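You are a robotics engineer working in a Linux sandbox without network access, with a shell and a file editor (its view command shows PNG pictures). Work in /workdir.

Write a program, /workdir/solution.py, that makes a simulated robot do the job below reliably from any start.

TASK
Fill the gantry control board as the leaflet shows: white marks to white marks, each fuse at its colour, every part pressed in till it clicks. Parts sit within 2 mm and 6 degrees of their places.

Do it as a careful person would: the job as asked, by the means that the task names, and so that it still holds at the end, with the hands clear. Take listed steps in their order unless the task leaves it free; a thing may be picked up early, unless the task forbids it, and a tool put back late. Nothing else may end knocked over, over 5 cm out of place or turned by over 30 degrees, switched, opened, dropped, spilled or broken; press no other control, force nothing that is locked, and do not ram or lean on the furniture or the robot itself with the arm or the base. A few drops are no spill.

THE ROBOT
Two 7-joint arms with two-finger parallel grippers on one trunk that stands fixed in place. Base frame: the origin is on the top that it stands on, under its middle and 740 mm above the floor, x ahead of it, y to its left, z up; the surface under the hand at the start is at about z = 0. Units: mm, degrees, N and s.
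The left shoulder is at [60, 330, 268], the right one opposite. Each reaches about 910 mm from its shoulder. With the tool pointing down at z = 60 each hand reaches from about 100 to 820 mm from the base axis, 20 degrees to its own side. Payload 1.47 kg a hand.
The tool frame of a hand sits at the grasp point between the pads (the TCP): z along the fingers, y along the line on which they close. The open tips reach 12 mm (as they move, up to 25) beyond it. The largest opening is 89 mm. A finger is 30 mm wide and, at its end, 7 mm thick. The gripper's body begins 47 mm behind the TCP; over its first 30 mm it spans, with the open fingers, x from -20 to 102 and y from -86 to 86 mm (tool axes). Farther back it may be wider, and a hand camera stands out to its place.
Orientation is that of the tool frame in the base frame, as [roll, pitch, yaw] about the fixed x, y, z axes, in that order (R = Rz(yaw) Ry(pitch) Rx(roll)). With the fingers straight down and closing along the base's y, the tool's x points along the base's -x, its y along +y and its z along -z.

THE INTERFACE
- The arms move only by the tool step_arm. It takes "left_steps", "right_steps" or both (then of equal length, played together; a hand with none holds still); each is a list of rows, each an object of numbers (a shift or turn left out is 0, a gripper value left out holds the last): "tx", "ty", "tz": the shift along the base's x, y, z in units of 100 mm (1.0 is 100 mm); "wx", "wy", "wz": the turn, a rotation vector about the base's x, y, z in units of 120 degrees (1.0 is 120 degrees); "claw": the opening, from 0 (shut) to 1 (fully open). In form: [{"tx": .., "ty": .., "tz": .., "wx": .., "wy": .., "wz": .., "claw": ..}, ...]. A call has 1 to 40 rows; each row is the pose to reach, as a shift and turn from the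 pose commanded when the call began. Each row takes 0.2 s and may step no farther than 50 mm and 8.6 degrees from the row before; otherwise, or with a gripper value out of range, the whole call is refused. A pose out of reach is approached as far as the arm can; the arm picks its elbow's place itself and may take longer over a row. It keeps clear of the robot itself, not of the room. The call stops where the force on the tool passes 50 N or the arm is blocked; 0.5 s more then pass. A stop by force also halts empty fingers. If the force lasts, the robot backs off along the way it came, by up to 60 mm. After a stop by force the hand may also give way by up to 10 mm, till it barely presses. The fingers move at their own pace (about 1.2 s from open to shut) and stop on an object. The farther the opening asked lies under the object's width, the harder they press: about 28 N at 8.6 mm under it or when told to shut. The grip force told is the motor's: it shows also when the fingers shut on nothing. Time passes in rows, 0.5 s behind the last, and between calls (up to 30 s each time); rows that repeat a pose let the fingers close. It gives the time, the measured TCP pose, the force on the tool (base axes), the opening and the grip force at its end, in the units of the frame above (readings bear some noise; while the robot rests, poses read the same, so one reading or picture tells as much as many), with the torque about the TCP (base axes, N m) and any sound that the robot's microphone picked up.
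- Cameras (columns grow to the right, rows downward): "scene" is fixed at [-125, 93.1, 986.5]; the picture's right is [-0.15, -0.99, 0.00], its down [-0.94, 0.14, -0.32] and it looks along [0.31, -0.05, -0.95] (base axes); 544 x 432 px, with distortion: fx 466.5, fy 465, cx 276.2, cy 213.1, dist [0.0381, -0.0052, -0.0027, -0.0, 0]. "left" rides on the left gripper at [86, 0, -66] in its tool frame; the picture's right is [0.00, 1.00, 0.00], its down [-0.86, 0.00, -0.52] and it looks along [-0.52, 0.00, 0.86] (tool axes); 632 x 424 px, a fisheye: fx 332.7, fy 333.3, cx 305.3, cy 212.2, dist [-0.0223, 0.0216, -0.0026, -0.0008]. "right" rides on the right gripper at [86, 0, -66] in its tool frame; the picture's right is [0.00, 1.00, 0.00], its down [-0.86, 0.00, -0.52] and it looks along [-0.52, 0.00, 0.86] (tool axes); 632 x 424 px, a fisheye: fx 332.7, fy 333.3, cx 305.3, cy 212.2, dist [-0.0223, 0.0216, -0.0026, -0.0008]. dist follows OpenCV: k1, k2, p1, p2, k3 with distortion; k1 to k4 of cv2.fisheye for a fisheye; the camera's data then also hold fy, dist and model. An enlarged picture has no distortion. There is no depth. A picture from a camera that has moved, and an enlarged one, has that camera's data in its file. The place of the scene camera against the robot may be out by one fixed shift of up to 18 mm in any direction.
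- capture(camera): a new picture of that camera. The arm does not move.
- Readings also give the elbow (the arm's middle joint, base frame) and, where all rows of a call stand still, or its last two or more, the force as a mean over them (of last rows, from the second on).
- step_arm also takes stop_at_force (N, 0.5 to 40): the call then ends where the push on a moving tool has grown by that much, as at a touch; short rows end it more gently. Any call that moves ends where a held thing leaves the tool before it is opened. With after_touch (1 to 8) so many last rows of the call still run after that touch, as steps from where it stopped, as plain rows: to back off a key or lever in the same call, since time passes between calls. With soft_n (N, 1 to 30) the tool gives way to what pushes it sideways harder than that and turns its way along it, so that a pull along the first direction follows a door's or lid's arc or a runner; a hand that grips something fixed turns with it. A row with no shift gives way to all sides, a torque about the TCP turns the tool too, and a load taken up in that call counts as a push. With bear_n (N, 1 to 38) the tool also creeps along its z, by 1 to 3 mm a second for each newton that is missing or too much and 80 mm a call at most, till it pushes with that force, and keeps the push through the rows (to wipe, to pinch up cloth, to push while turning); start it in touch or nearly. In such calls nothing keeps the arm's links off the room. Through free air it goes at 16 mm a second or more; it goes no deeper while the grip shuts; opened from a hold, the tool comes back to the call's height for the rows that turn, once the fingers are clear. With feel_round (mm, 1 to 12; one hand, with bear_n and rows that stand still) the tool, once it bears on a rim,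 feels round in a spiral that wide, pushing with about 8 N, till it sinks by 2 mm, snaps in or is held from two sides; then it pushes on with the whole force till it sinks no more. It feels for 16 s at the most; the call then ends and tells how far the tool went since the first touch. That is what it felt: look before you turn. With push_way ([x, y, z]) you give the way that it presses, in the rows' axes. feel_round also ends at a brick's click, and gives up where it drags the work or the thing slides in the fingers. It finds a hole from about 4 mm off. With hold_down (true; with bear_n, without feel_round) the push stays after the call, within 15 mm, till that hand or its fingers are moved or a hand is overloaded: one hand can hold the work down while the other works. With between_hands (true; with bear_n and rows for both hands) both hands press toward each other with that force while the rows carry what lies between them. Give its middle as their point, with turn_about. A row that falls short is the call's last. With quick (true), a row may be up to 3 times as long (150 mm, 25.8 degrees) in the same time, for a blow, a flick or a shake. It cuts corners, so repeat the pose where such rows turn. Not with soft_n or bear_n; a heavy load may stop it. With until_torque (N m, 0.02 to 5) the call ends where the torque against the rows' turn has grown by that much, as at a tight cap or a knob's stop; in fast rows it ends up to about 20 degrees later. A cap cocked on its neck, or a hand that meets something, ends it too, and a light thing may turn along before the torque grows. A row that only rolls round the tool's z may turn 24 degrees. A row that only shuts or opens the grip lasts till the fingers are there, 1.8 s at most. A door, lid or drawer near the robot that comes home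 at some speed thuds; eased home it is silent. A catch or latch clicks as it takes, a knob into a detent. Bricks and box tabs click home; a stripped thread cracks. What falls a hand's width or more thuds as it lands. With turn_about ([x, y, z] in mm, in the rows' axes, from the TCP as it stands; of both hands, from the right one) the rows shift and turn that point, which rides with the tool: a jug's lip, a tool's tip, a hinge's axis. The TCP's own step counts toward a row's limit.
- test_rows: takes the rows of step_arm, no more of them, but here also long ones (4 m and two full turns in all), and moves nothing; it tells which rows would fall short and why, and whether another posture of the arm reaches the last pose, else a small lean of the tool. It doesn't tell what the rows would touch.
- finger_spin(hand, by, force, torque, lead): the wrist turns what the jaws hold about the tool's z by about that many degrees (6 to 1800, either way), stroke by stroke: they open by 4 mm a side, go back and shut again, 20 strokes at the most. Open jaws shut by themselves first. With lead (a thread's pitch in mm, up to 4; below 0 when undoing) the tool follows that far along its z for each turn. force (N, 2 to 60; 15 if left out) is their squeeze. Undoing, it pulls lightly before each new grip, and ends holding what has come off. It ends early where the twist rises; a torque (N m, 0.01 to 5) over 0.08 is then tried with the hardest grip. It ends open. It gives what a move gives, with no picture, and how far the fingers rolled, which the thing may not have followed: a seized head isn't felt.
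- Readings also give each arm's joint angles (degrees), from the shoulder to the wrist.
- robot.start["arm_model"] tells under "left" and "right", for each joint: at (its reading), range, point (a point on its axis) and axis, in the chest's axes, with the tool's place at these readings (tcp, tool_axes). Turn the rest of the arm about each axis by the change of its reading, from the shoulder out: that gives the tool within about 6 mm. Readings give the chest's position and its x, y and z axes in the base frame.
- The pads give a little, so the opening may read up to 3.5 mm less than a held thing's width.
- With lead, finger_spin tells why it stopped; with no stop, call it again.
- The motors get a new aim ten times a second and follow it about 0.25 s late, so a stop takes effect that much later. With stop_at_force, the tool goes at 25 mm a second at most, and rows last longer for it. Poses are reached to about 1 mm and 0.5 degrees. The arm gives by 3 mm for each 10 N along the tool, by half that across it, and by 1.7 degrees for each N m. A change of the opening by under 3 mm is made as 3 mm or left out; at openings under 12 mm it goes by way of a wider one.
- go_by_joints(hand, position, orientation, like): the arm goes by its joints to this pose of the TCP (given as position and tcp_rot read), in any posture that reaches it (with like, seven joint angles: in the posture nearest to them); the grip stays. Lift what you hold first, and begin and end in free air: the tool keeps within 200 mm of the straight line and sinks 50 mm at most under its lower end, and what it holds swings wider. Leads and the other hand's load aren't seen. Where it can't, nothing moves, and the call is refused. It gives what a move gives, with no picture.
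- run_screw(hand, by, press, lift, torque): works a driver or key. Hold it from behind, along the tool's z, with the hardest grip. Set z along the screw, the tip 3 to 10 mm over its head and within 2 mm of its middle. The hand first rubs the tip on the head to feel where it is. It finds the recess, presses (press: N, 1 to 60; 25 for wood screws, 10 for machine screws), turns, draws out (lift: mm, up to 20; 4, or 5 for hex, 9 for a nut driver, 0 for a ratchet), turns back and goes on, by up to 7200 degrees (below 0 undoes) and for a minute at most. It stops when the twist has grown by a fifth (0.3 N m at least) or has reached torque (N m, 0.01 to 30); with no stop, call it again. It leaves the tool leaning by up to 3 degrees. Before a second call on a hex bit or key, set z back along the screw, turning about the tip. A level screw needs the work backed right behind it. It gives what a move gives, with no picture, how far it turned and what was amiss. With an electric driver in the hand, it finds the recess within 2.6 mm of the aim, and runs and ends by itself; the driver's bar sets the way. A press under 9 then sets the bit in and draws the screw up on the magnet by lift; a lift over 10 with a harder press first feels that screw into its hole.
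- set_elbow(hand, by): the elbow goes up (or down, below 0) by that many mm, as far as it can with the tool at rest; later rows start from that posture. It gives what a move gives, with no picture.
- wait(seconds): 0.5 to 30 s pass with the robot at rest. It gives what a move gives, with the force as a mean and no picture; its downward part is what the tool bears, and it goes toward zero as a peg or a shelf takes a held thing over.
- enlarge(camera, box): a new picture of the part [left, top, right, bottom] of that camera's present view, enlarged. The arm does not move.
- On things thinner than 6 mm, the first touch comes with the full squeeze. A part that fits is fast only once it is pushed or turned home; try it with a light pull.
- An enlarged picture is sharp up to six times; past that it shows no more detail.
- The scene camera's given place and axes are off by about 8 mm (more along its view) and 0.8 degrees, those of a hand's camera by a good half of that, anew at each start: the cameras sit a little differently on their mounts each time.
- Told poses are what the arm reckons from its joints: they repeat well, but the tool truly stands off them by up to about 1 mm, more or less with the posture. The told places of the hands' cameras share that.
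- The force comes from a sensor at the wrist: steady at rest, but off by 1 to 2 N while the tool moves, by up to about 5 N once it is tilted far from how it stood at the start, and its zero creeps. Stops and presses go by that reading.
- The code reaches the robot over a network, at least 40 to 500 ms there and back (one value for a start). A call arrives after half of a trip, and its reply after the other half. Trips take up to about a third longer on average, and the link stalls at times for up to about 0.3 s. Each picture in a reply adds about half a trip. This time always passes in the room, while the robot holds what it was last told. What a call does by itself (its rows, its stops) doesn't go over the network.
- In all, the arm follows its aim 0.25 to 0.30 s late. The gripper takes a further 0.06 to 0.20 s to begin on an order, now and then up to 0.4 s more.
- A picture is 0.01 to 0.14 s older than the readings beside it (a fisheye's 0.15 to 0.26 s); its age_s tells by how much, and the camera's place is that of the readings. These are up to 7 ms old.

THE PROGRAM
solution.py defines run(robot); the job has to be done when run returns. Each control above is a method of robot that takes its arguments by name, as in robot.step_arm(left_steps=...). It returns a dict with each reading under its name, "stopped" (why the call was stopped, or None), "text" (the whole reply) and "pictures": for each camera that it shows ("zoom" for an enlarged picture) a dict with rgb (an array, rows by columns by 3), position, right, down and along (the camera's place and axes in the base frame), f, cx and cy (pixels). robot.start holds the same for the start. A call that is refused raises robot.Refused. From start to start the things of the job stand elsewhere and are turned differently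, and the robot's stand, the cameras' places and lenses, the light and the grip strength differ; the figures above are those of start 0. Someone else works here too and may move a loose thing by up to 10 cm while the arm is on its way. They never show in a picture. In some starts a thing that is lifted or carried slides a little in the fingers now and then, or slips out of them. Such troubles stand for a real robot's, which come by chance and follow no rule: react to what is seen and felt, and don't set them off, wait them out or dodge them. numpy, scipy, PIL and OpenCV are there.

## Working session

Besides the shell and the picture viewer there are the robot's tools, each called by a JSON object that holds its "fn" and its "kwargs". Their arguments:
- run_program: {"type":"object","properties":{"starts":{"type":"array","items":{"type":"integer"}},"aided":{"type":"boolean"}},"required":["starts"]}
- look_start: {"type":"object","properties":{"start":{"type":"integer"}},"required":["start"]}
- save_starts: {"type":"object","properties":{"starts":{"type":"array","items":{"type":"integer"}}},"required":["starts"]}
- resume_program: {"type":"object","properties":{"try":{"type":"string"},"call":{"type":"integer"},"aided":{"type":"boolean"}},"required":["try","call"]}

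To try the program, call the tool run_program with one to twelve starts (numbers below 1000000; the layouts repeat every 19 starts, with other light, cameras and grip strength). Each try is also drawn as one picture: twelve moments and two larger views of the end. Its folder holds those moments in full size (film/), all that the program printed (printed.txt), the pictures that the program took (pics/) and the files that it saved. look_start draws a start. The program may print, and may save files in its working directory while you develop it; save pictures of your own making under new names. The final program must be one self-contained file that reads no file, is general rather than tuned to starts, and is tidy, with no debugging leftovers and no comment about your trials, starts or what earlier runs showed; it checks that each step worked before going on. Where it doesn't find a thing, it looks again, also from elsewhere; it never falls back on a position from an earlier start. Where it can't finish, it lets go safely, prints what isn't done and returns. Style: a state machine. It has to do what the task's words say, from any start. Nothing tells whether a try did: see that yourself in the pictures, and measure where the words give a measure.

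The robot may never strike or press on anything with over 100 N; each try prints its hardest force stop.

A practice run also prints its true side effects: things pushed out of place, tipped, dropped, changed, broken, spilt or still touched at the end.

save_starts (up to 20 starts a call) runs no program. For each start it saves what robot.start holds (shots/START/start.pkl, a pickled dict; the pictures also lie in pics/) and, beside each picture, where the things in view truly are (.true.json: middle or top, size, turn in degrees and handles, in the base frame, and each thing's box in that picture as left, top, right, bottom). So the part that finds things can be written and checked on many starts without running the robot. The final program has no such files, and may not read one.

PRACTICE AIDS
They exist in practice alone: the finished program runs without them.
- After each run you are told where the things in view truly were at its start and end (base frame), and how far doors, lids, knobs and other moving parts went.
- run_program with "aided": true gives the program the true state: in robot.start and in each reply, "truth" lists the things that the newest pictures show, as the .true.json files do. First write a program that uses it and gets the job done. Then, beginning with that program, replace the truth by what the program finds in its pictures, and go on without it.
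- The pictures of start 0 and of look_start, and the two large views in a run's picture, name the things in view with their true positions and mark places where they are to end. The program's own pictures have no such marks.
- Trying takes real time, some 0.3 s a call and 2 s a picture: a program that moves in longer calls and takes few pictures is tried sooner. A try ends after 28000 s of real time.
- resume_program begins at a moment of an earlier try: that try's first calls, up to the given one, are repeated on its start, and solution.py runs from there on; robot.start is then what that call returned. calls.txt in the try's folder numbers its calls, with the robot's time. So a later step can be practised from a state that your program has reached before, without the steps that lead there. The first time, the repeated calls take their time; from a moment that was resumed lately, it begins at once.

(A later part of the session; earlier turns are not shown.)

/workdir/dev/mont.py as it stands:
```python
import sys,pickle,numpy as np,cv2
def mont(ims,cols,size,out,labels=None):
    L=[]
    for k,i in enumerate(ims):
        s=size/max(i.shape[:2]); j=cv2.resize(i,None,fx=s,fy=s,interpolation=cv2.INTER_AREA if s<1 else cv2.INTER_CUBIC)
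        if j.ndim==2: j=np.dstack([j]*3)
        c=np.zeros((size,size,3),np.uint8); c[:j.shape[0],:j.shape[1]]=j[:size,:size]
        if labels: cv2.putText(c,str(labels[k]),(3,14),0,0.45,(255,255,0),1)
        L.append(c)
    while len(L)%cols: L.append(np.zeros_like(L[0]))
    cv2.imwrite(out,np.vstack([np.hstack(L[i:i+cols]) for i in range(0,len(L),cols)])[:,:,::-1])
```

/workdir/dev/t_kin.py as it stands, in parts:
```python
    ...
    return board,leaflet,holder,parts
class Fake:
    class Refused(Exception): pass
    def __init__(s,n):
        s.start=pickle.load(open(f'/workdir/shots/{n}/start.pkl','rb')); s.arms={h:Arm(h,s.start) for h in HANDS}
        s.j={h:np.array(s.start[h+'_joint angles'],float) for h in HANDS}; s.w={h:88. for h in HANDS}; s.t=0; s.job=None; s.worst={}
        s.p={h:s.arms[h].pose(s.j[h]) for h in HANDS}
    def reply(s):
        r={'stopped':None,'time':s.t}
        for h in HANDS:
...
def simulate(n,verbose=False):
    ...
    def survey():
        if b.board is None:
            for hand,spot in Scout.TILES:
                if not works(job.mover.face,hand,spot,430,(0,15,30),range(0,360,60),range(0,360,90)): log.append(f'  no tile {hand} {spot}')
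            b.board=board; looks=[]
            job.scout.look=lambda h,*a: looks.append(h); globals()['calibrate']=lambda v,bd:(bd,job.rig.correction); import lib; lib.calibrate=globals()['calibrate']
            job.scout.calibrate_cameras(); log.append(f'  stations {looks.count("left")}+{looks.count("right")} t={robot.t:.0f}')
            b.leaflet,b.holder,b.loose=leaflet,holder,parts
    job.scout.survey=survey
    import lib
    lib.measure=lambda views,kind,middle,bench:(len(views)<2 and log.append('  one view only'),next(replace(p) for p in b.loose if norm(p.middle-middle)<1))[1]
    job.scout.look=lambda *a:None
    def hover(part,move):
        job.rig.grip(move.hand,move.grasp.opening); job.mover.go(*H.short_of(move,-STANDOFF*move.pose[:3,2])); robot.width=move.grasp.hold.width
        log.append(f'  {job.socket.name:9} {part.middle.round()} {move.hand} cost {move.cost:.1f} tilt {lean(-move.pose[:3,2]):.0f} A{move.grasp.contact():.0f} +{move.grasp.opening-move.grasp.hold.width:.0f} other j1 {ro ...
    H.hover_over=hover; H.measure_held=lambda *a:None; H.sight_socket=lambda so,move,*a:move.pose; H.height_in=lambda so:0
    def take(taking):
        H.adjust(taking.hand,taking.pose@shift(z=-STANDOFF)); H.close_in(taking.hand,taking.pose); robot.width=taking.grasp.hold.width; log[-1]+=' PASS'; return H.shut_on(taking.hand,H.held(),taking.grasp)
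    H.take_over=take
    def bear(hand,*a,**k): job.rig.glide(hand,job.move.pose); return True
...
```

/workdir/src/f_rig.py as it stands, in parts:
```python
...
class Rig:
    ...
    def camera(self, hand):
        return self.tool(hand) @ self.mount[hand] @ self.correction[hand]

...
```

```bash
cd /workdir; cat src/i_scout.py src/j_grasp.py
```

```text
# ------------------------------------------------------------ looking round

class Scout:
    """Takes the cameras round the table and keeps the bench up to date."""

    TILES = [(hand, np.array([x, y, 0.0])) for hand, ys in (('left', (425, 210)), ('right', (-5, -220)))
             for y, way in zip(ys, (1, -1)) for x in (130, 340, 530)[::way]]

    def __init__(self, mover):
        self.mover, self.rig, self.bench = mover, mover.rig, mover.bench
        self.mistaken, self.tours = [], 0

    def look(self, hand, point, radius, but=None):
        """A view that knows what stands in its way."""
        view = self.rig.look(hand, point, radius)
        if self.bench.leaflet is not None:
            view.blockers.append((CARD, self.bench.leaflet @ CARD_IN_LEAFLET))
        view.blockers += [(part.kind.shape, part.pose) for socket, part in self.bench.seated.items() if socket is not but]
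        return view

    def tour(self):
        """Views of the whole table: from straight above at first, from a new side each later time."""
        slants, bearings = ((0, 15, 30), range(0, 360, 60)) if not self.tours else (
            (22, 10), [110 * self.tours + a for a in (-40, 0, 40)])
        self.tours += 1
        views = []
        for hand, spot in self.TILES:
            if works(self.mover.face, hand, spot, 430, slants, bearings, range(0, 360, 90)):
                views.append((hand, self.look(hand, spot, 165)))
        return views

    def calibrate_cameras(self):
        """Find how each camera sits on its hand, by looking at the board from all sides."""
        middle, views = apply(self.bench.board, BOARD.middle), []
        for hand in HANDS[::-1]:
            body, stations = self.mover.body(hand), []
            for bearing in range(0, 360, 72):
                pose = axes(level(bearing), -Z, np.r_[min(middle[0], 235), middle[1], 175] + 20 * level(bearing))
                posture = self.mover.posture(hand, pose, body)
                if posture and posture[1] < 3 and least_gap(posed(pose, body), self.bench.obstacles()) > Mover.AIR:
                    stations.append((pose, posture[0]))
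            way = np.sign(self.rig.joints(hand)[6]) or 1
            for pose, joints in sorted(stations, key=lambda station: -way * station[1][6]):
                if works(self.mover.go, hand, pose, joints):
                    views.append((hand, self.look(hand, middle, 135)))
        self.bench.board, self.rig.correction = calibrate(views, self.bench.board)

    def survey(self):
        """Find the board, the leaflet, the holder and the loose parts."""
        tour, errors = self.tour(), dict(self.rig.correction)
        views = [view for _, view in tour]
        if self.bench.leaflet is None:
            self.bench.board = find_flat(views, COARSE_BOARD)
            if self.bench.board is None:
                raise Trouble('the board is not in sight')
            self.bench.board[2, 3] = 0.0
            self.calibrate_cameras()
            for hand, view in tour:
                view.camera = view.camera @ inverse(errors[hand]) @ self.rig.correction[hand]
        leaflet = find_leaflet(views)
        if leaflet is None and self.bench.leaflet is None:
            raise Trouble('the leaflet is not in sight')
        if leaflet is not None:
            self.bench.leaflet = leaflet
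            for view in views:
                view.blockers.append((CARD, leaflet @ CARD_IN_LEAFLET))
        self.bench.holder = find_flat(views, HOLDER)
        self.take_stock(views)

    def take_stock(self, views, near=None):
        """Add the parts that these views show to what is known. Weak sightings on the board, those beyond
        the number still missing and mere spots in the colour of a missing part are kept as doubtful."""
        missing = [socket.kind for socket in SOCKETS if socket not in self.bench.seated]
        seen = [part for view in views for part in find_parts(view, [kind for kind in KINDS if kind in missing], self.bench)
                if not any(part.kind is wrong.kind and norm(part.middle - wrong.middle) < 10 for wrong in self.mistaken)]
        trusted, known = self.bench.loose, self.bench.loose + self.bench.doubtful
        for part in known:
            part.worth *= 0.5 if self.should_show(views, part) else 1.0
        self.bench.loose, self.bench.doubtful = [], []
        for part in distinct(seen + known):
            least = SURE_WORTH if self.bench.floor(part.middle) == BOARD_TOP else LEAST_WORTH
            if part.kind in missing and (part.worth > least or part in trusted):
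                missing.remove(part.kind)
                self.bench.loose.append(part)
            elif part.worth > LEAST_WORTH:
                self.bench.doubtful.append(part)
        for kind in KINDS:
            self.bench.doubtful += self.guesses(views, kind, near) if kind in missing else []

    def guesses(self, views, kind, near):
        """Where a part might lie that has the look of none at rest; near a point, or else off the board."""
        guesses = []
        others = [*self.bench.seated.values(), *self.bench.loose, *(part for part in self.mistaken if part.kind is kind)]
        for spot, strength in (found for view in views for found in spots_of(view, kind, others)):
            floor = self.bench.floor(spot)
            chance = floor != BOARD_TOP if near is None else np.exp(-norm((spot - near)[:2]) / 70)
            pose = about_middle(kind.shape, np.eye(4), np.r_[spot[:2], floor + 0.5 * kind.shape.span])
            guesses.append(Part(kind, pose, LEAST_WORTH * min(strength * chance, 1.0)))
        return [guess for guess in distinct(guesses)[:3] if guess.worth > 0.01]

    @staticmethod
    def should_show(views, part):
        return any(view.shows(apply(part.pose, part.kind.shape.hull), 25).all() for view in views)

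    @staticmethod
    def nearer_hand(point):
        return 'left' if point[1] > 20 else 'right'

    def search_near(self, point):
        """Look over the table round a point."""
        hand = self.nearer_hand(point)
        self.mover.face(hand, point, 380)
        self.take_stock([self.look(hand, point, 150)], point)

    def inspect(self, part):
        """Measure a part from two sides. Gives None where it is not there."""
        hand, middle = self.nearer_hand(part.middle), part.middle
        self.mover.face(hand, middle, 215, (20, 10, 35))
        views = [self.look(hand, middle, 42)]
        first = heading(views[0].eye - middle)
        if works(self.mover.face, hand, middle, 215, (30, 42), [first + a for a in (180, 135, -135, 90, -90)]):
            views.append(self.look(hand, middle, 42))
        return measure(views, part.kind, middle, self.bench)

    def confirmed(self, part):
        """A sighting made sure of and entered as a loose part. Where nothing
        is there, the table round it is searched instead and None is given."""
        plain = part.worth > 0.45 and part.kind.rests[0] is Z and lean(part.pose[:3, 2]) < 10
        seen, trusted = part if plain else self.inspect(part), part in self.bench.loose
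        (self.bench.loose if trusted else self.bench.doubtful).remove(part)
        if seen:
            self.bench.loose.append(self.bench.grounded(seen))
            return self.bench.loose[-1]
        self.mistaken.append(part)
        if trusted:
            self.search_near(part.middle)
        return None


# ------------------------------------------------------------------ grasps

STANDOFF = 26.0
LEAST_CONTACT = 11.0
MOST_SEATING_LEAN = 27.0
# The room round a part as a grasp is tried: how much wider than the part the fingers
# open, how far they stay from other things, and what that costs.
ROOMS = ((13.0, 3.0, 0.0), (9.0, 2.0, 0.7), (6.0, 0.8, 2.0))


@dataclass(eq=False)
class Grasp:
    """A hold with the tool's pose and the held face's points, both in the part's frame."""
    hold: Hold
    tool: np.ndarray
    face: np.ndarray
    cost: float
    opening: float = 0.0

    def contact(self):
        """The area on which a pad bears."""
        x, _, z = apply(inverse(self.tool), self.face).T
        beyond = np.maximum(np.c_[np.abs(x) - PAD_HALF_WIDTH, z - tip_reach(self.hold.width)] + 3, 0)
        return self.hold.area * (np.linalg.norm(beyond, axis=1) < 3).mean()

    def squared(self, kind):
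        """The grasp with the pads flat on the held faces and those midway between them."""
        closing = self.tool[:3, 1]
        across = unit(closing * ((1, 1, 0) if kind.round else np.eye(3)[self.hold.axis]))
        position = self.tool[:3, 3] + across * (across @ (self.hold.middle - self.tool[:3, 3]))
        along = unit(np.cross(self.tool[:3, 0], across))
        face = apply(turn(Z, heading(across) - 90), self.hold.points) if kind.round else self.face
        return replace(self, tool=axes(np.cross(across, along), along, position), face=face)

    def boxes(self, opening=None):
        """The room that the hand takes as it opens and shuts, in the tool's frame."""
        opening = opening or self.opening
        return np.vstack([finger_boxes(self.hold.width, opening), palm_boxes(opening)])


def approaches(kind, way, tilts, slides):
    """Grasps with the fingers pointing about this way (in the part's frame) and their
    tips just level with the held faces; the plainest first."""
    grasps = []
    for hold in kind.holds:
        rolls = (0,) if not kind.round else range(0, 180, 15) if abs(way[2]) > 0.9 else (heading(way),)
        for roll, side, tilt in itertools.product(rolls, (1, -1), tilts):
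            across, face = side * turn(Z, roll)[:3, hold.axis], apply(turn(Z, roll), hold.points)
            along = apply(turn(across, tilt), unit(way - (way @ across) * across))
            if along @ way > 0.55:
                tool = axes(np.cross(across, along), along, hold.middle)
                side_reach, _, top = apply(inverse(tool), face).min(0) / 0.92
                cost = (np.degrees(np.arccos(min(along @ way, 1))) / 22) ** 2 + 1.5 * hold.spare
                grasps += [Grasp(hold, tool @ shift(slide, 0, top - tip_reach(hold.width)), face, cost + abs(slide) / 15)
                           for slide in slides if abs(slide) + side_reach < PAD_HALF_WIDTH - 2]
    return sorted(grasps, key=lambda grasp: grasp.cost)


def sunk(kind, grasp, opening, obstacles, clearance):
    """An approach taken as deep as the obstacles (in the part's frame) let it go, or None."""
    hand, fingers = grasp.boxes(opening), finger_boxes(grasp.hold.width + 1, opening)

    def free(depth):
        tool = grasp.tool @ shift(z=depth)
        return (least_gap(posed(tool, hand), obstacles, 5) > clearance
                and (kind.round or box_gaps(posed(tool, fingers), kind.shape.boxes).min() > 0.4))

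    extent = np.ptp(apply(inverse(grasp.tool), grasp.face)[:, 2]) / 0.92
    depth = wanted = deepest = min(kind.grip_depth, extent + 2)
    if not free(wanted):
        depth = 2.0
        if not free(depth):
            return None
        for _ in range(5):
            middle = (depth + deepest) / 2
            depth, deepest = (middle, deepest) if free(middle) else (depth, middle)
    grasp = Grasp(grasp.hold, grasp.tool @ shift(z=depth), grasp.face, grasp.cost, opening)
    if grasp.contact() < LEAST_CONTACT:
        return None
    grasp.cost += 30 / grasp.contact() + 4 * (1 - depth / wanted) ** 2
    return grasp


def widened(boxes, margin):
    """The boxes, grown sideways but not upward."""
    boxes = boxes.copy()
    boxes[:, 3:6] += margin * np.sqrt(np.maximum(1 - boxes[:, 12:15] ** 2, 0))
    return boxes


@dataclass(eq=False)
class Move:
    """A hand's pose with the joint angles for it, and the cost of the way that it belongs to."""
    cost: float
    hand: str
    pose: np.ndarray
    joints: np.ndarray
    grasp: Grasp = None


def cheapest(moves):
    return min((move for move in moves if move), key=lambda move: move.cost, default=None)


class Planner:
    """Chooses how a part gets from where it lies into its socket."""

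    PASSING, SETTING_DOWN = 2.5, 9.0

    def __init__(self, mover):
        self.mover, self.rig, self.bench = mover, mover.rig, mover.bench
        self.barred = []

    def bar(self, hand, pose):
        """Remember a pose that turned out not to work."""
        self.barred.append((hand, pose))

    def move(self, hand, pose, grasp=None):
        """The move to a pose while the other arm is parked, or None."""
        if any(hand == other and (np.array(gap(pose, barred)) < (5, 9)).all() for other, barred in self.barred):
            return None
        posture = self.mover.posture(hand, pose, hand_boxes(grasp.opening if grasp else 0))
        stretch = max(0, norm((pose[:3, 3] - self.rig.arms[hand].foot)[:2]) - 420) / 400
        return posture and Move(posture[1] + stretch, hand, pose, posture[0], grasp)

    def seating(self, hand, grasp, socket, obstacles):
        """The move that seats a part which is held like this, or None."""
        tilt, moves = lean(-grasp.tool[:3, 2]), []
        if tilt > MOST_SEATING_LEAN or grasp.hold.spare:
            return None
        for half_turn in socket.kind.turns:
            pose = self.bench.board @ socket.seat @ turn(Z, half_turn) @ grasp.tool
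            if least_gap(posed(pose, grasp.boxes(grasp.hold.width + 7)), obstacles, 5) > 0.3:
                moves.append(self.move(hand, pose, grasp))
        move = cheapest(moves)
        if move:
            stripe_hidden = socket.kind.round * (np.degrees(np.arccos(np.clip(-grasp.tool[1, 0], -1, 1))) / 35) ** 2
            move.cost += (tilt / 15) ** 2 + stripe_hidden
        return move

    def takings(self, giver, given, socket, obstacles):
        """The grasps with which the other hand could take a part over and seat it; the best first."""
        kind, grasps = socket.kind, []
        giving = np.vstack([posed(given.tool @ shift(z=-back), given.boxes(given.hold.width + 9)) for back in (0, STANDOFF)])
        for grasp in approaches(kind, -Z, (0, -12, 12), (0, -6, 6)):
            if grasps and grasp.cost > min(found.cost for found in grasps) + 0.5:
                break
            grasp = not grasp.hold.spare and sunk(kind, grasp, grasp.hold.width + 11, giving, 2.5)
            if grasp and least_gap(posed(grasp.tool @ shift(z=-STANDOFF), grasp.boxes()), giving, 9) > 6:
                seating = self.seating(OTHER[giver], grasp, socket, obstacles)
                if seating:
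                    grasp.cost += seating.cost
                    grasps.append(grasp)
        return sorted(grasps, key=lambda grasp: grasp.cost)

    def onward_cost(self, hand, grasp, socket, obstacles):
        """What it takes to get a part that is held like this into its socket."""
        seating = self.seating(hand, grasp, socket, obstacles)
        if seating:
            return min(seating.cost, self.SETTING_DOWN)
        takings = lean(-grasp.tool[:3, 2]) > 40 and self.takings(hand, grasp, socket, obstacles)
        return min(self.PASSING + takings[0].cost, self.SETTING_DOWN) if takings else self.SETTING_DOWN

    def picking(self, part, socket):
        """The best move to take a loose part, or None."""
        obstacles, best = self.bench.obstacles(part), None
        near = obstacles[point_gaps(part.middle[None], obstacles)[0] < 200]
        around = [posed(inverse(part.pose), widened(near, margin)) for _, margin, _ in ROOMS]
        least_onward = self.PASSING + 0.5 if lean(part.pose[:3, 2]) > 75 else 0.0
        for approach in approaches(part.kind, -part.pose[2, :3], (0, -12, 12, -24, 24, -36, 36, -48, 48),
                                   (0, -6, 6, -12, 12, -17.5, 17.5, -22, 22)):
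            if best and approach.cost + least_onward > best.cost - 0.5:
                break
            grasps = []
            for (wider, _, cost), boxes in zip(ROOMS, around):
                if not grasps or grasps[-1].cost > approach.cost + cost + 1.5:
                    grasp = sunk(part.kind, approach, approach.hold.width + wider, boxes, 0.4)
                    if grasp:
                        grasp.cost += cost
                        grasps.append(grasp)
            grasp = cheapest(grasps)
            for hand in HANDS if grasp else ():
                move = self.move(hand, part.pose @ grasp.tool, grasp)
                if move and not (best and move.cost + grasp.cost + least_onward > best.cost):
                    move.cost += grasp.cost + self.onward_cost(hand, grasp, socket, obstacles)
                    best = cheapest([best, move])
        return best

    def meeting(self, giver, given, taken):
        """The giver's and the taker's moves for passing a part from one grasp to the other, or None."""
        taker, obstacles, options = OTHER[giver], self.bench.obstacles(), []
        inward, to_giver = {hand: -SIDE[hand] * Y for hand in HANDS}, inverse(taken.tool) @ given.tool
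        for tilt, swivel, roll in itertools.product(range(0, 91, 15), (0, -25, 25), range(0, 360, 15)):
            taking = turn(Z, swivel) @ turn(np.cross(inward[taker], Z), tilt) @ axes(level(roll), -Z)
            ways = {taker: taking[:3, 2], giver: (taking @ to_giver)[:3, 2]}
            if ways[giver][2] < 0.2 and (tilt or not swivel):
                options.append((sum(norm(ways[hand] - unit(inward[hand] - Z + 0.2 * X)) ** 2 for hand in HANDS), taking))
        best = None
        for count, (cost, taking) in enumerate(sorted(options, key=lambda option: option[0])):
            if best and (2 * cost > best[0] or count > 40):
                break
            for place in ((290, 0, 105), (290, 0, 150), (260, 0, 210)):
                poses = {taker: placed(taking, place), giver: placed(taking, place) @ to_giver}
                bodies = {taker: taken.boxes(), giver: given.boxes(given.hold.width + 9)}
                if all(least_gap(posed(poses[hand], bodies[hand]), obstacles) > Mover.AIR + 3 for hand in HANDS):
                    moves = [self.move(giver, poses[giver], given), self.move(taker, poses[taker], taken)]
                    if all(moves) and self.mover.room_between(
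                            giver, moves[0].joints, bodies[giver], moves[1].joints, bodies[taker]) > Mover.AIR:
                        total = 2 * cost + sum(move.cost for move in moves) + place[2] / 100
                        best = min(best or (np.inf,), (total, *moves), key=lambda option: option[0])
                        break
        return best and best[1:]

    def setting_down(self, hand, kind, grasp):
        """The move that lays a held part on a free spot of the table, or None."""
        obstacles, rests, moves = self.bench.obstacles(), [], []
        ups = [unit(-grasp.tool[:3, 2] * (1, 1, 0) + 1e-6 * X)] if kind.round else [X, -X, Y, -Y, Z, -Z]
        for up in ups + [-grasp.tool[:3, 2]]:
            tilt, bottom = lean(-(tipped(up) @ grasp.tool)[:3, 2]), (kind.shape.hull @ up).min()
            hand_low = box_gaps(posed(shift(z=300) @ tipped(up) @ grasp.tool, grasp.boxes()), TABLE).min() - 300
            steady = kind.round or any(abs(up @ rest) > 0.99 for rest in kind.rests)
            rests.append(((tilt / 25) ** 2 + max(0, bottom - hand_low) + 3 * (not steady), shift(z=-min(bottom, hand_low)) @ tipped(up)))
        rest = min(rests, key=lambda option: option[0])[1]
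        spots = np.array([(x, y, 40.0) for x in range(170, 460, 20) for y in range(-240, 420, 20)])
        room = point_gaps(spots * (1, 1, 0), obstacles[1:]).min(1)
        cost = (np.maximum(0, 70 - room) / 15) ** 2 + np.linalg.norm(spots[:, :2] - (310, 60 * SIDE[hand] + 30), axis=1) / 120
        for i in np.argsort(cost)[:30:3]:
            for yaw in range(-180, 180, 30):
                pose = shift(*spots[i, :2]) @ turn(Z, yaw) @ rest @ grasp.tool
                move = least_gap(posed(pose, grasp.boxes()), obstacles[1:]) > 8 and self.move(hand, pose, grasp)
                if move:
                    move.cost += cost[i] + abs(yaw) / 120
                    moves.append(move)
            if len(moves) > 12:
                break
        return cheapest(moves)

    def pressing(self, socket):
        """The move that sets the shut fingertips on a seated part, or None."""
        top = apply(self.bench.board @ socket.seat, (*socket.kind.holds[0].middle[:2], socket.kind.shape.high[2]))
        poses = [axes(level(yaw), -Z, top + tip_reach(0) * Z) for yaw in range(0, 360, 90)]
        obstacles = self.bench.obstacles(self.bench.seated[socket])
        return cheapest(self.move(hand, pose) for hand in HANDS for pose in poses
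                        if least_gap(posed(pose, hand_boxes(0)), obstacles) > 2)
```

```bash
cd /workdir; cat src/k_hands.py src/l_job.py
```

```text
# ---------------------------------------------------------- handling parts

class Hands:
    """Takes, passes, lays down and seats one part at a time."""

    # For each try at a socket: how far toward the camera it begins, as the part's place is least sure
    # that way; the push; and how widely the part feels round for its hole.
    TRIES = ((0, 28, 3), (1.2, 28, 3), (-1.2, 34, 3), (0, 34, 5))

    def __init__(self, mover, scout, planner):
        self.mover, self.scout, self.planner = mover, scout, planner
        self.rig, self.bench = mover.rig, mover.bench
        self.hand = self.kind = self.grasp = None

    def note_hold(self, hand, kind=None, grasp=None):
        self.hand, self.kind, self.grasp = hand, kind, grasp
        for each in HANDS:
            self.mover.held[each] = Part(kind, inverse(grasp.tool)) if grasp and each == hand else None

    def held(self):
        """The held part as it now stands in the base frame."""
        return Part(self.kind, self.rig.tool(self.hand) @ inverse(self.grasp.tool))

    def grips(self, hand, hold):
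        return max(hold.width - 4.0, 1.0) < self.rig.opening(hand) < hold.width + 1.5

    def check_hold(self):
        if not self.grips(self.hand, self.grasp.hold):
            raise Trouble(f'the {self.kind.name} has slipped in the {self.hand} hand')

    def short_of(self, move, way):
        """The hand, the pose and the joint angles of a move that is shifted some way."""
        pose = moved(move.pose, way)
        joints = self.rig.arms[move.hand].solve(pose, move.joints)
        if joints is None:
            raise Trouble(f'the {move.hand} arm has no posture for that pose')
        return move.hand, pose, joints

    def adjust(self, hand, pose):
        """Make a short, exact move."""
        self.mover.swing(hand, pose, self.rig.joints(hand))

    def rise(self, hand, height):
        """Lift a hand, straight up if it can and else backward."""
        for up in (height, height / 2):
            for pose in (moved(self.rig.aim[hand], up * Z), self.rig.aim[hand] @ shift(z=-up)):
                if self.rig.reaches(hand, pose):
                    return self.rig.glide(hand, pose, 10.0)
        raise Trouble(f'the {hand} hand cannot rise')

    def close_in(self, hand, pose, beyond=0.0):
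        """Slide the open fingers round a part. A touch near the end of the way is the floor under it."""
        if not self.rig.reaches(hand, pose):
            raise Trouble(f'the {hand} hand would meet the robot')
        if self.rig.feel(hand, pose @ shift(z=beyond)):
            short = apply(inverse(self.rig.tool(hand)), pose[:3, 3])[2]
            self.adjust(hand, self.rig.tool(hand) @ shift(z=-0.7 if short < 2.5 else -STANDOFF + short))
            if short >= 2.5:
                raise Trouble(f'the {hand} fingers met something {short:.0f} mm early')

    def shut_on(self, hand, part, grasp):
        """Grip a part, and give the grasp as it came about."""
        self.rig.grip(hand, 0)
        if not self.grips(hand, grasp.hold):
            width = self.rig.opening(hand)
            self.rig.grip(hand, grasp.opening)
            raise Trouble(f'the {hand} fingers shut to {width:.0f} mm and not on the {part.kind.name}')
        astray = apply(inverse(part.pose @ grasp.tool), self.rig.tool(hand)[:3, 3])
        return replace(grasp, tool=grasp.tool @ shift(astray[0], 0, astray[2]))

    def hover_over(self, part, move):
        """Bring the open fingers over a loose part and measure it from there. Gives None where it is gone."""
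        hand = move.hand
        self.rig.grip(hand, move.grasp.opening)
        self.mover.go(*self.short_of(move, -STANDOFF * move.pose[:3, 2]))
        view = self.scout.look(hand, part.middle, part.kind.shape.span + 14)
        seen = followed(view, self.bench.grounded(part), resting(part), [turn(Z, quarter + a) for quarter in (0, 90, 180, 270) for a in range(-12, 13, 4)], 7)
        return seen if seen.worth > 0.3 or (seen.worth > 0.12 and seen.support > 0.7) else None

    def pick(self, part, move):
        hand, pose = move.hand, part.pose @ move.grasp.tool
        self.adjust(hand, pose @ shift(z=-STANDOFF))
        tips = box_gaps(posed(pose, move.grasp.boxes()), TABLE).min() - self.bench.floor(part.middle)
        self.close_in(hand, pose, 2.0 if -2 < tips < 1.5 else 0.0)
        self.note_hold(hand, part.kind, self.shut_on(hand, part, move.grasp))
        self.bench.loose.remove(part)
        self.rise(hand, 65)
        self.check_hold()

    def measure_held(self, view=None, least_support=0.45):
        """Measure how the part sits in the fingers."""
        self.grasp = self.grasp.squared(self.kind)
        part, tool = self.held(), self.rig.tool(self.hand)
        view = view or self.scout.look(self.hand, part.middle, part.kind.shape.span + 8)
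        self.check_hold()
        stiffness = loose_in_roll(part, spring((1.5, 0.4, 1.2), (0.2, 3, 0.2), inverse(self.grasp.tool)))
        seen = followed(view, part, stiffness, [turn(tool[:3, 1], a) for a in range(-15, 16, 5)], 5)
        if seen.support < least_support:
            raise Trouble(f'the {part.kind.name} does not show in the {self.hand} hand as it should')
        # Along the line of sight the old place is the surer one, unless the part has plainly slid.
        astray, ray = seen.middle - part.middle, unit(view.eye - part.middle)
        trust = max(0, 0.85 - abs(astray @ np.cross(ray, tool[:3, 1])) / 2)
        pose = moved(seen.pose, -trust * (astray @ ray) * ray)
        self.note_hold(self.hand, self.kind, replace(self.grasp, tool=inverse(pose) @ tool))

    def pass_over(self, giving, taking):
        """Pass the held part to the other hand."""
        giver, taker, grasp = giving.hand, taking.hand, taking.grasp
        self.mover.go(giver, giving.pose, giving.joints)
        self.check_hold()
        self.rig.grip(taker, grasp.opening)
        _, far, joints = self.short_of(taking, -(STANDOFF + 35) * taking.pose[:3, 2])
        self.mover.travel(taker, far, joints)
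        try:
            taken = self.take_over(taking)
        except Trouble:
            self.rig.glide(taker, far, 10.0)
            raise
        self.rig.grip(giver, self.grasp.hold.width + 9)
        self.note_hold(taker, self.kind, taken)
        self.rig.glide(giver, self.rig.aim[giver] @ shift(z=-STANDOFF - 35), 10.0)
        self.check_hold()

    def take_over(self, taking):
        """Shut the free hand on the part that the other holds out to it."""
        taker, grasp, expected = taking.hand, taking.grasp, taking.pose @ inverse(taking.grasp.tool)
        self.adjust(taker, taking.pose @ shift(z=-STANDOFF))
        part = self.held()
        view = self.scout.look(taker, part.middle, part.kind.shape.span + 10)
        view.blockers.append((finger_shape(self.rig.opening(self.hand)), self.rig.tool(self.hand)))
        part = followed(view, part, loose_in_roll(part, spring(1.0, 2.0)), [np.eye(4)], 5)
        if part.support < 0.4 or norm(part.middle - apply(expected, self.kind.shape.middle)) > 3.0:
            raise Trouble(f'the {self.kind.name} has slid in the {self.hand} hand')
        if part.kind.round:
            roll = heading(apply(inverse(placed(part.pose, (0, 0, 0))), expected[:3, 0]))
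            grasp = replace(grasp, tool=turn(Z, roll) @ grasp.tool)
        self.adjust(taker, part.pose @ grasp.tool @ shift(z=-STANDOFF))
        self.close_in(taker, part.pose @ grasp.tool)
        return self.shut_on(taker, part, grasp)

    def lay_down(self, move):
        """Lay the held part on the table, and give it as it then lies."""
        hand = self.hand
        self.mover.go(*self.short_of(move, 35 * Z))
        self.rig.feel(hand, moved(move.pose, -3 * Z))
        if self.rig.tool(hand)[2, 3] > move.pose[2, 3] + 6:
            self.rise(hand, 30)
            raise Trouble('the spot on the table is not free')
        part = self.held()
        self.let_go(self.grasp.hold.width + 10)
        return part

    def let_go(self, opening):
        hand = self.hand
        self.rig.grip(hand, opening)
        self.note_hold(hand)
        self.rise(hand, 35)

    def lower_and_let_go(self):
        """Set the held part down on whatever is under it."""
        tool = self.rig.tool(self.hand)
        self.rig.step(self.hand, self.rig.rows(self.hand, moved(tool, -tool[2, 3] * Z), 4.0), stop_at_force=4.0)
        self.let_go(self.grasp.hold.width + 10)

    def sight_board(self, view, part):
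        """The board's pose as a close view shows it behind a part."""
        view.blockers.append((part.kind.shape, part.pose))
        fit = fit_edges([view], BOARD, self.bench.board, spring((1.5, 1.5, 0.4), (0.1, 0.1, 0.2)), (2, 1, 0.5))
        view.blockers.pop()
        if fit.support < 0.3:
            raise Trouble('the board does not show well')
        return fit.pose

    def sight_socket(self, socket, move, least_support=0.45):
        """The tool's pose that seats the held part, from one picture of it and the socket."""
        view = self.scout.look(self.hand, (self.held().middle + apply(self.bench.board, socket.seat[:3, 3])) / 2, 46)
        self.measure_held(view, least_support)
        seat = self.sight_board(view, self.held()) @ socket.seat
        goal = min((seat @ turn(Z, a) @ self.grasp.tool for a in self.kind.turns), key=lambda goal: gap(goal, move.pose)[1])
        if (np.array(gap(goal, move.pose)) > (6, 10)).any():
            self.rise(self.hand, 20)
            raise Trouble(f'the {self.kind.name} has shifted in the {self.hand} hand')
        return goal

    def insert(self, socket, move):
        """Put the held part into a socket, press it and let go. Tells whether it clicked."""
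        hand, pins = self.hand, -self.kind.shape.low[2]
        self.mover.go(*self.short_of(move, (pins + 10) * Z))
        goal = self.sight_socket(socket, move)
        for toward, force, search in self.TRIES:
            self.adjust(hand, moved(goal, (pins + 4) * Z))
            goal = self.sight_socket(socket, move)
            self.adjust(hand, moved(goal, (pins + 2.5) * Z + toward * unit(goal[:3, 0] * (1, 1, 0))))
            clicked = self.rig.bear(hand, force, 3, feel_round=search)
            if not clicked and (self.rig.tool(hand) - goal)[2, 3] < pins / 2:
                goal = self.sight_socket(socket, replace(move, pose=goal), 0.2)
            if clicked or (self.rig.tool(hand) - goal)[2, 3] < pins / 2:
                self.let_go(self.grasp.hold.width + 7)
                return clicked
            self.adjust(hand, moved(self.rig.tool(hand), 8 * Z))
        self.rise(hand, 20)
        raise Trouble(f'the {self.kind.name} does not enter {socket.name}')

    def height_seen(self, hand, socket):
        """How far the part in a socket stands above its seat, as a hand's camera sees it; or None."""
        part = self.bench.seated[socket]
        view = self.scout.look(hand, part.middle, 46, socket)
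        seat = self.sight_board(view, part) @ socket.seat
        stiffness = spring((0.15, 0.15, 2), (1.5, 1.5, 0.5))
        seen = max((judged([view], part.kind, fit_edges([view], part.kind.shape, seat @ shift(z=z), stiffness, (1.6, 0.9, 0.5)))
                    for z in np.arange(0, 1 - part.kind.shape.low[2], 2.0)), key=lambda found: found.worth)
        return apply(inverse(seat), seen.middle)[2] - part.kind.shape.middle[2] if seen.worth > 0.25 else None

    def height_in(self, socket):
        """The same, from where the hand stands or else from two other sides; None with no part there."""
        middle = self.bench.seated[socket].middle
        for bearings in ((), (180, 135, 225), (90, 270, 0)):
            try:
                if bearings:
                    self.hand = self.scout.nearer_hand(middle)
                    self.mover.face(self.hand, middle, 215, (30, 40), bearings)
                height = self.height_seen(self.hand, socket)
            except Stopped:
                raise
            except Trouble:
                continue
            if height is not None:
                return height
        return None

    def press_home(self, move):
        """Press a part down with the shut fingertips; the move is theirs with the part seated.
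        Tells whether it clicked."""
        hand = move.hand
        self.rig.grip(hand, 0)
        self.mover.go(*self.short_of(move, 25 * Z))
        self.rig.feel(hand, move.pose)
        clicked = self.rig.bear(hand, 30, 14, soft_n=4)
        self.rise(hand, 35)
        self.rig.grip(hand, 40)
        self.hand = hand
        return clicked


# --------------------------------------------------------------- the job

class Job:
    """The state machine: each state is a method that gives the next state."""

    # The most that one socket may take, and how high a seated part may seem to stand.
    MOST_STATES, MOST_TOURS, MOST_PRESSES = 70, 3, 3
    HOME = 2.0

    def __init__(self, robot):
        self.rig, self.bench = Rig(robot), Bench()
        self.mover = Mover(self.rig, self.bench)
        self.scout, self.planner = Scout(self.mover), Planner(self.mover)
        self.hands = Hands(self.mover, self.scout, self.planner)
        self.socket = self.part = self.move = self.taking = self.last_seen = None
        self.agenda, self.done = SOCKETS * 2, []
        self.states_used = self.mishaps = self.tours = self.presses = 0
        self.clicked = False

    def run(self):
        state = self.begin
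        while state:
            self.states_used += 1
            if self.states_used == self.MOST_STATES:
                state = self.give_up
            elif self.states_used == self.MOST_STATES + 10:
                state = self.finish
            try:
                state = state()
            except (Trouble, ArithmeticError, LookupError, ValueError, cv2.error) as trouble:
                print(f'{self.socket.name if self.socket else "Survey"}: {trouble}.')
                state = self.recover

    def begin(self):
        for hand in HANDS:
            self.rig.glide(hand, moved(self.rig.tool(hand), max(0, 320 - self.rig.tool(hand)[2, 3]) * Z))
        return self.survey

    def survey(self):
        if self.tours == self.MOST_TOURS:
            return self.give_up
        self.tours += 1
        self.scout.survey()
        return self.locate if self.socket else self.choose

    def choose(self):
        """Turn to the leaflet's next step. Steps that failed come up once more at the end."""
        self.agenda = [socket for socket in self.agenda if socket not in self.done]
        self.socket = self.agenda.pop(0) if self.agenda else None
        self.part = self.move = None
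        self.states_used = self.mishaps = self.tours = self.presses = self.clicked = 0
        self.planner.barred.clear()
        if not self.socket:
            return self.finish
        return self.verify if self.socket in self.bench.seated else self.locate

    def locate(self):
        """Choose a loose part for the socket, and measure it closely unless it plainly stands upright."""
        kind, self.move = self.socket.kind, None
        parts = ([part for part in self.bench.loose if part.kind is kind]
                 or [part for part in self.bench.doubtful if part.kind is kind])
        if not parts:
            return self.survey
        self.part = max(parts, key=lambda part: part.worth)
        self.part = self.scout.confirmed(self.part)
        return self.approach if self.part else self.locate

    def search(self):
        self.scout.search_near(self.last_seen)
        return self.locate

    def approach(self):
        part = self.part
        self.move = self.planner.picking(part, self.socket)
        if not self.move:
            self.planner.barred.clear()
            raise Trouble(f'the fingers have no room round the {part.kind.name}')
        seen = self.hands.hover_over(part, self.move)
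        if not seen:
            self.planner.bar(self.move.hand, self.move.pose)
            part.worth, self.last_seen = 0.1, part.middle
            return self.search
        distance, angle = gap(part.pose, seen.pose)
        part.pose = seen.pose
        return self.pick if distance < 2.5 and angle < 12 else self.approach

    def pick(self):
        self.hands.pick(self.part, self.move)
        return self.route

    def route(self):
        """See how the part sits in the fingers, and choose its way from there."""
        hands, obstacles, self.move = self.hands, self.bench.obstacles(), None
        hands.measure_held()
        self.move = self.planner.seating(hands.hand, hands.grasp, self.socket, obstacles)
        if self.move:
            return self.insert
        for taken in self.planner.takings(hands.hand, hands.grasp, self.socket, obstacles)[:2]:
            self.move, self.taking = self.planner.meeting(hands.hand, hands.grasp, taken) or (None, None)
            if self.move:
                return self.pass_over
        return self.lay_down

    def pass_over(self):
        self.hands.pass_over(self.move, self.taking)
        return self.route

    def lay_down(self):
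        hands = self.hands
        self.move = self.planner.setting_down(hands.hand, hands.kind, hands.grasp)
        if not self.move:
            raise Trouble('there is no free spot on the table')
        self.part = hands.lay_down(self.move)
        self.bench.loose.append(self.part)
        return self.locate if self.states_used < self.MOST_STATES else self.give_up

    def insert(self):
        self.clicked = self.hands.insert(self.socket, self.move)
        self.bench.seated[self.socket] = Part(self.socket.kind, self.bench.board @ self.socket.seat)
        self.part = self.move = None
        return self.verify

    def verify(self):
        """A part is home when it has clicked, or been pressed once more, and shows at the height of its seat."""
        height = self.hands.height_in(self.socket)
        if height is None:
            self.last_seen, self.presses = self.bench.seated.pop(self.socket).middle, 0
            return self.search
        if height < self.HOME and (self.clicked or self.presses):
            self.done.append(self.socket)
            return self.choose
        return self.press if self.presses < self.MOST_PRESSES else self.give_up

    def press(self):
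        self.presses += 1
        self.move = self.planner.pressing(self.socket)
        if not self.move:
            return self.give_up
        self.clicked = self.hands.press_home(self.move)
        return self.verify

    def recover(self):
        """Go on from what the hands now hold."""
        hands, move, self.move = self.hands, self.move, None
        self.mishaps += 1
        if not self.socket:
            return self.begin
        if hands.grasp and self.rig.grip(hands.hand, 0) < 1.0:
            self.last_seen = hands.held().middle
            hands.let_go(40)
            return self.search
        if move:
            self.planner.bar(move.hand, move.pose)
        if hands.grasp:
            return self.route if self.mishaps % 3 and hands.grips(hands.hand, hands.grasp.hold) else self.lay_down
        if self.part:
            self.part.worth = 0.0
        return self.verify if self.socket in self.bench.seated else self.locate

    def give_up(self):
        self.states_used = max(self.states_used, self.MOST_STATES)
        if self.hands.grasp:
            return self.lay_down
        return self.choose if self.socket else self.finish

    def finish(self):
        """Leave the hands empty and clear of the work, and tell what is not done."""
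        steps = [self.hands.lower_and_let_go] if self.hands.grasp else []
        for step in steps + [partial(self.mover.park, hand) for hand in HANDS]:
            try:
                step()
            except Trouble as trouble:
                print(f'Finish: {trouble}.')
        missing = [socket.name for socket in SOCKETS if socket not in self.done]
        print('Not done: ' + ', '.join(missing) if missing else 'All parts are seated.')


def run(robot):
    Job(robot).run()
```

```bash
cd /workdir/dev; cat lib.py | head -60; cat go.sh; cat build.sh; python - <<'E'
import re
s=open('t_kin.py').read()
s=s.replace("job.scout.look=lambda h,*a: looks.append(h);","job.scout.look=lambda h,*a: (looks.append(h),Eye(job.rig.camera(h)[:3,3]))[1];")
s=s.replace("job.scout.look=lambda *a:None","job.scout.look=lambda h,*a:Eye(job.rig.camera(h)[:3,3])")
s=s.replace("class Fake:","class Eye:\n    def __init__(s,e): s.eye=e\nclass Fake:")
open('t_kin.py','w').write(s)
E
OMP_NUM_THREADS=1 timeout 500 python t_kin.py '[0]' v
```

```text
import glob,sys,pickle,os
sys.path.insert(0,'/workdir/dev')
for _f in sorted(glob.glob('/workdir/src/*.py')): exec(compile(open(_f).read(),_f,'exec'))
from mont import mont
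np.set_printoptions(suppress=True,precision=2,linewidth=170)
def draw(view,shape,pose,im=None,col=(255,255,0),gam=.7):
    if im is None: im=(255*(view.rgb/255.)**gam).astype('u1')
    i,p,w=shape.edges_from(apply(inverse(pose),view.eye)); P=apply(pose,p); s=view.shows(P)
    for u in view.project(P[s]): cv2.circle(im,tuple(np.round(u*16).astype(int).tolist()),int(16*1.3),col,-1,cv2.LINE_AA,4)
    return im
import json,time
def truth(s):
    th={}
    for c in ['scene','left','right']:
        for t in json.load(open(f'/workdir/shots/{s%19}/pics/000_{c}.true.json'))['things']: th[(t['name'],tuple(t['centre']))]=t
    return list(th.values())
def kind_of(name):
    return next((k for k in KINDS if k.name in name),None)
def true_parts(s): return [(kind_of(t['name']),t) for t in truth(s) if kind_of(t['name'])]
def load(run):
    L=_load(run)
    for l in L:
        if l['picture']['rgb'].ndim<3: l['picture']['rgb']=cv2.imdecode(l['picture']['rgb'],1)
    return L
def _load(run):
    return pickle.load(open(glob.glob(f'/workdir/runs/{run}*/log.pkl')[0] if not os.path.isdir(f'/workdir/runs/{run}') else f'/workdir/runs/{run}/log.pkl','rb'))
def tool_of(l,h=None):
    h=h or l['hand']; r=l['reading']; return frame(Rotation.from_euler('xyz',r[h+'_tcp_rot'],degrees=True).as_matrix(),r[h+'_position'])
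SURVEYS={13:'010_start13',12:'010_start12',**{s:f'013_start{s}' for s in (2,6,8,11,15,18)}}
#!/bin/sh
# go.sh "args of traced": builds solution.py with the tracing wrapper
cd /workdir; (cat dev/spy.py; echo "def run(robot): traced(robot, $1)") > /tmp/x.py; dev/build.sh /tmp/x.py
#!/bin/sh
# build.sh [extra.py]: concatenates the sources (and an optional experiment) into solution.py
cd /workdir && cat src/*.py $1 > solution.py && python -m py_compile solution.py && wc -l solution.py
All parts are seated.
== 0: 13 done, robot 583 s, cpu 66 s
  stations 5+5 t=66
  PROCESSOR [403.  -5.   9.] right cost 0.3 tilt 0 A172 +13 other j1 -20
  DRIVER X  [117. 226.  11.] right cost 2.2 tilt 12 A120 +13 other j1 -100
  DRIVER Y  [ 84. 151.  11.] right cost 0.5 tilt 0 A132 +13 other j1 -100
  DRIVER Z  [259. 252.  11.] right cost 0.7 tilt 0 A132 +13 other j1 -20
  MOTOR X   [ 575. -215.   12.] right cost 1.6 tilt 0 A154 +13 other j1 -20
  MOTOR Y   [ 249. -136.   12.] right cost 0.4 tilt 0 A139 +13 other j1 -20
  MOTOR Z   [399. -85.   6.] left cost 12.7 tilt 24 A72 +9 other j1 -20 LAY
  MOTOR Z   [247. 238.   7.] right cost 5.2 tilt 0 A56 +13 other j1 -20 PASS
  2200 uF   [ 410. -118.    9.] right cost 4.9 tilt 0 A108 +13 other j1 -20 PASS
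  20 A      [ 466. -212.    3.] right cost 6.4 tilt 0 A18 +13 other j1 -20 PASS
  15 A      [ 161. -231.    3.] left cost 10.6 tilt 12 A16 +13 other j1 -20 PASS
  10 A      [ 149. -100.    3.] left cost 6.5 tilt 0 A18 +13 other j1 -20 PASS
  RELAY A   [344. 241.  18.] left cost 0.1 tilt 0 A394 +13 other j1 -20
  RELAY B   [147.  31.  17.] left cost 0.1 tilt 0 A394 +13 other j1 -20
```

```bash
cd /workdir/dev; (OMP_NUM_THREADS=1 nohup python t_kin.py 'range(1,19)' v > /tmp/kin.txt 2>&1 &); cat spy.py; ./go.sh ""
```

```text
# ---- development aids
import pickle, time, os, traceback, re
np.set_printoptions(suppress=True, precision=2, linewidth=170)
LOG = []; MOVES = []; TRACE = open('trace.txt', 'w')
def say(*a): print(*a, file=TRACE, flush=True)
class Spy:
    def __init__(s, robot):
        s.r = robot; s.start = robot.start; s.Refused = robot.Refused; s.last = dict(robot.start); s.tag = None; s.n = 0; s.job = None
    def __getattr__(s, name):
        def f(**k):
            try:
                r = getattr(s.r, name)(**k)
            except s.Refused as e:
                h = k.get('hand', 'left'); say('      REFUSED', name, h, str(e)[:24], 'from', np.array(s.last[h + '_position']), np.round(s.last[h + '_joint angles']), 'to', np.array(k.get('position', 0)), np.round(k.get('like', 0)))
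                MOVES.append(dict(ok=False, k=k, last={a: b for a, b in s.last.items() if a not in ('pictures', 'text', 'truth')})); raise
            if name == 'go_by_joints': MOVES.append(dict(ok=True, k=k, last={a: b for a, b in s.last.items() if a not in ('pictures', 'text', 'truth')}, after=r[k['hand'] + '_joint angles'], took=r['time'] - s.last['time']))
            s.n += 1
            if name != 'test_rows': s.last.update(r)
            elif 'every row is in reach' not in r['text']: say('      test:', r['text'][:260].replace('\n', ' '))
            if name == 'enlarge':
                LOG.append(dict(tag=s.tag, n=s.n, hand=k['camera'], picture=r['pictures']['zoom'], truth=r.get('truth'),
                                reading={a: b for a, b in s.last.items() if a not in ('pictures', 'text', 'truth')}))
            extra = {a: b for a, b in k.items() if not a.endswith('_steps')} if name == 'step_arm' else {}
            sound = r.get('heard') or []
            h = 'left' if 'left_steps' in k or k.get('hand') == 'left' else 'right'
            claw = name == 'step_arm' and 'claw' in k[h + '_steps'][0]
            if extra or sound or r.get('stopped') or claw:
                say(f'      #{s.n} {name} {h} {extra} pos {r.get(h + "_position")} F {r.get(h + "_ft_force")} w {r.get(h + "_gripper_width")} g {r.get(h + "_grip_force")} | {r.get("stopped")} | {sound}')
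            return r
        return f
def save_log():
    for l in LOG:
        l['picture'] = dict(l['picture'], rgb=cv2.imencode('.jpg', l['picture']['rgb'], [cv2.IMWRITE_JPEG_QUALITY, 96, cv2.IMWRITE_JPEG_SAMPLING_FACTOR, cv2.IMWRITE_JPEG_SAMPLING_FACTOR_444])[1])
    pickle.dump(LOG, open('log.pkl', 'wb'))
def desc(g): return f'hold{g.hold.axis} w{g.hold.width} +{g.opening-g.hold.width:.0f} z{g.tool[:3,2]} x{g.tool[:3,0]} tip{apply(g.tool,(0,0,tip_reach(g.hold.width)))} A{g.contact():.0f}'
def wrap_method(cls, name, after):
    old = getattr(cls, name)
    def new(self, *a, **k):
        r = old(self, *a, **k); after(self, r, *a, **k); return r
    setattr(cls, name, new)
_followed = followed
def followed(view, part, stiffness, rotations, slack, *more):
    r = _followed(view, part, stiffness, rotations, slack, *more)
    say(f'    followed#{len(LOG)-1} {part.kind.name} worth {r.worth:.2f} sup {r.support:.2f} moved {r.middle - part.middle} turned {untwist(inverse(part.pose) @ r.pose)[3:]}')
    LOG[-1].setdefault('fits', []).append((part.kind.name, part.pose, r.pose, r.worth)); LOG[-1]['camera'] = view.camera
    return r
wrap_method(Planner, 'picking', lambda s, m, p, so: say('    plan', p.middle, m and (m.hand, round(float(m.cost), 1), desc(m.grasp))))
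wrap_method(Hands, 'sight_socket', lambda s, g, *a, **k: say('    goal', g[:3, 3], 'from here', untwist(inverse(g) @ s.rig.tool(s.hand)), desc(s.grasp)))
wrap_method(Scout, 'inspect', lambda s, m, p: say('    inspect', p.middle, m and (m.middle, m.pose[2, :3], round(float(m.worth), 2))))
wrap_method(Hands, 'height_seen', lambda s, h, *a: say(f'    height#{len(LOG)-1}', h))
wrap_method(Planner, 'meeting', lambda s, m, h, a, b: say('    meeting', desc(a), '->', desc(b), m and [(x.hand, x.pose[:3, 3], x.pose[:3, 2]) for x in m]))
def snapshot(job):
    b = job.bench; P = lambda p: (p.kind.name, p.pose, p.worth); h = job.hands
    return dict(board=b.board, leaflet=b.leaflet, holder=b.holder, corr=dict(job.rig.correction), mount=job.rig.mount, loose=[P(p) for p in b.loose], doubtful=[P(p) for p in b.doubtful],
                seated={s.name: P(p) for s, p in b.seated.items()}, aim=dict(job.rig.aim), res=[])
def restore(job, d):
    b = job.bench; P = lambda t: Part(next(k for k in KINDS if k.name == t[0]), t[1], t[2])
    b.board, b.leaflet, b.holder, job.rig.correction, job.rig.mount, job.rig.aim = d['board'], d['leaflet'], d['holder'], d['corr'], d['mount'], d['aim']
    b.loose, b.doubtful = [P(t) for t in d['loose']], [P(t) for t in d['doubtful']]
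    b.seated = {s: P(d['seated'][s.name]) for s in SOCKETS if s.name in d['seated']}; job.scout.tours = 1
def freeze(o, memo):
    if id(o) in memo: return memo[id(o)]
    if isinstance(o, Kind): return {'@': 'kind', 'n': o.name}
    if isinstance(o, Socket): return {'@': 'socket', 'n': o.name}
    if isinstance(o, (Part, Grasp, Move, Hold)):
        memo[id(o)] = d = {'@': type(o).__name__}; d['v'] = {k: freeze(v, memo) for k, v in vars(o).items()}; return d
    if isinstance(o, dict): return {'@': 'dict', 'v': [(freeze(k, memo), freeze(v, memo)) for k, v in o.items()]}
    if isinstance(o, (list, tuple)): return type(o)(freeze(v, memo) for v in o)
    return o.copy() if isinstance(o, np.ndarray) else o
def thaw(o, memo):
    if isinstance(o, (list, tuple)): return type(o)(thaw(v, memo) for v in o)
    if not isinstance(o, dict): return o
    if id(o) in memo: return memo[id(o)]
    t = o['@']
    if t == 'kind': return next(k for k in KINDS if k.name == o['n'])
    if t == 'socket': return next(k for k in SOCKETS if k.name == o['n'])
    if t == 'dict': return {thaw(k, memo): thaw(v, memo) for k, v in o['v']}
    memo[id(o)] = r = globals()[t](**{k: thaw(v, memo) for k, v in o['v'].items()}); return r
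def holders(job): return dict(job=job, bench=job.bench, mover=job.mover, hands=job.hands, scout=job.scout, planner=job.planner, rig=job.rig)
SKIP = ('rig', 'bench', 'mover', 'hands', 'scout', 'planner', 'robot', 'reading', 'arms', 'lenses', 'postures')
def full(job): return freeze({n: {k: v for k, v in vars(o).items() if k not in SKIP and not callable(v)} for n, o in holders(job).items()}, {})
def unfull(job, d):
    for n, attrs in thaw(d, {}).items(): vars(holders(job)[n]).update(attrs)
SNAPS = {}; STATES = []
def traced(robot, resume=None, only=None, state=None):
    """resume=(run, call) restores the bench at a choose; state=(run, index) restores everything at any state"""
    robot = Spy(robot); t0 = time.time(); old = resume or state
    if old:
        first = f'/workdir/runs/{old[0]}/start.pkl'
        first = pickle.load(open(first if os.path.exists(first) else f'/workdir/shots/{old[0].split("start")[1]}/start.pkl', 'rb'))
        now = {**first, **robot.start, 'pictures': first['pictures']}
        robot.start = first; job = Job(robot); job.rig.reading = dict(now); robot.last = dict(now)
    else:
        job = Job(robot)
    pickle.dump({k: v for k, v in robot.start.items()}, open('start.pkl', 'wb'))
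    for name in [n for n in vars(Job) if not n.startswith('_') and n != 'run' and callable(getattr(Job, n)) and getattr(Job, n).__code__.co_argcount == 1]:
        def w(f=getattr(job, name), name=name):
            robot.tag = (name, job.socket and job.socket.name)
            if name == 'choose': SNAPS[robot.n] = snapshot(job)
            say(f'[S{len(STATES)} c{robot.n} t={job.rig.reading["time"]:.0f} real={time.time() - t0:.0f}] {name} {job.socket and job.socket.name}')
            STATES.append(dict(name=name, n=robot.n, time=job.rig.reading['time'], state=full(job), reading={a: b for a, b in job.rig.reading.items() if a not in ('pictures', 'text', 'truth')}))
            try: return f()
            except Trouble as e: say('  TROUBLE', e); raise
            except Exception: say('  BUG', traceback.format_exc()[-900:]); raise
        w.__name__ = name
        setattr(job, name, w)
    if resume:
        d = pickle.load(open(f'/workdir/runs/{resume[0]}/snaps.pkl', 'rb'))[resume[1]]; robot.n = resume[1]
        restore(job, d); job.begin = job.choose; job.done = list(job.bench.seated)
    if state:
        d = pickle.load(open(f'/workdir/runs/{state[0]}/states.pkl', 'rb'))[state[1]]; robot.n = d['n']
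        unfull(job, d['state']); job.rig.reading = {**d['reading'], **{k: v for k, v in now.items() if k in d['reading'] and first.get(k) is not v}}; job.begin = getattr(job, d['name'])
    if only is not None: job.agenda = [s for s in SOCKETS if s.name in only]
    try: job.run()
    except Exception: print(traceback.format_exc()[-900:])
    finally:
        save_log(); pickle.dump(SNAPS, open('snaps.pkl', 'wb')); pickle.dump(STATES, open('states.pkl', 'wb')); pickle.dump(MOVES, open('moves.pkl', 'wb'))
        if SNAPS: pickle.dump(SNAPS[min(SNAPS)], open('bench.pkl', 'wb'))
    print('time', job.rig.reading['time'], 'real', round(time.time() - t0), 'seated', len(job.done))
2444 solution.py
```

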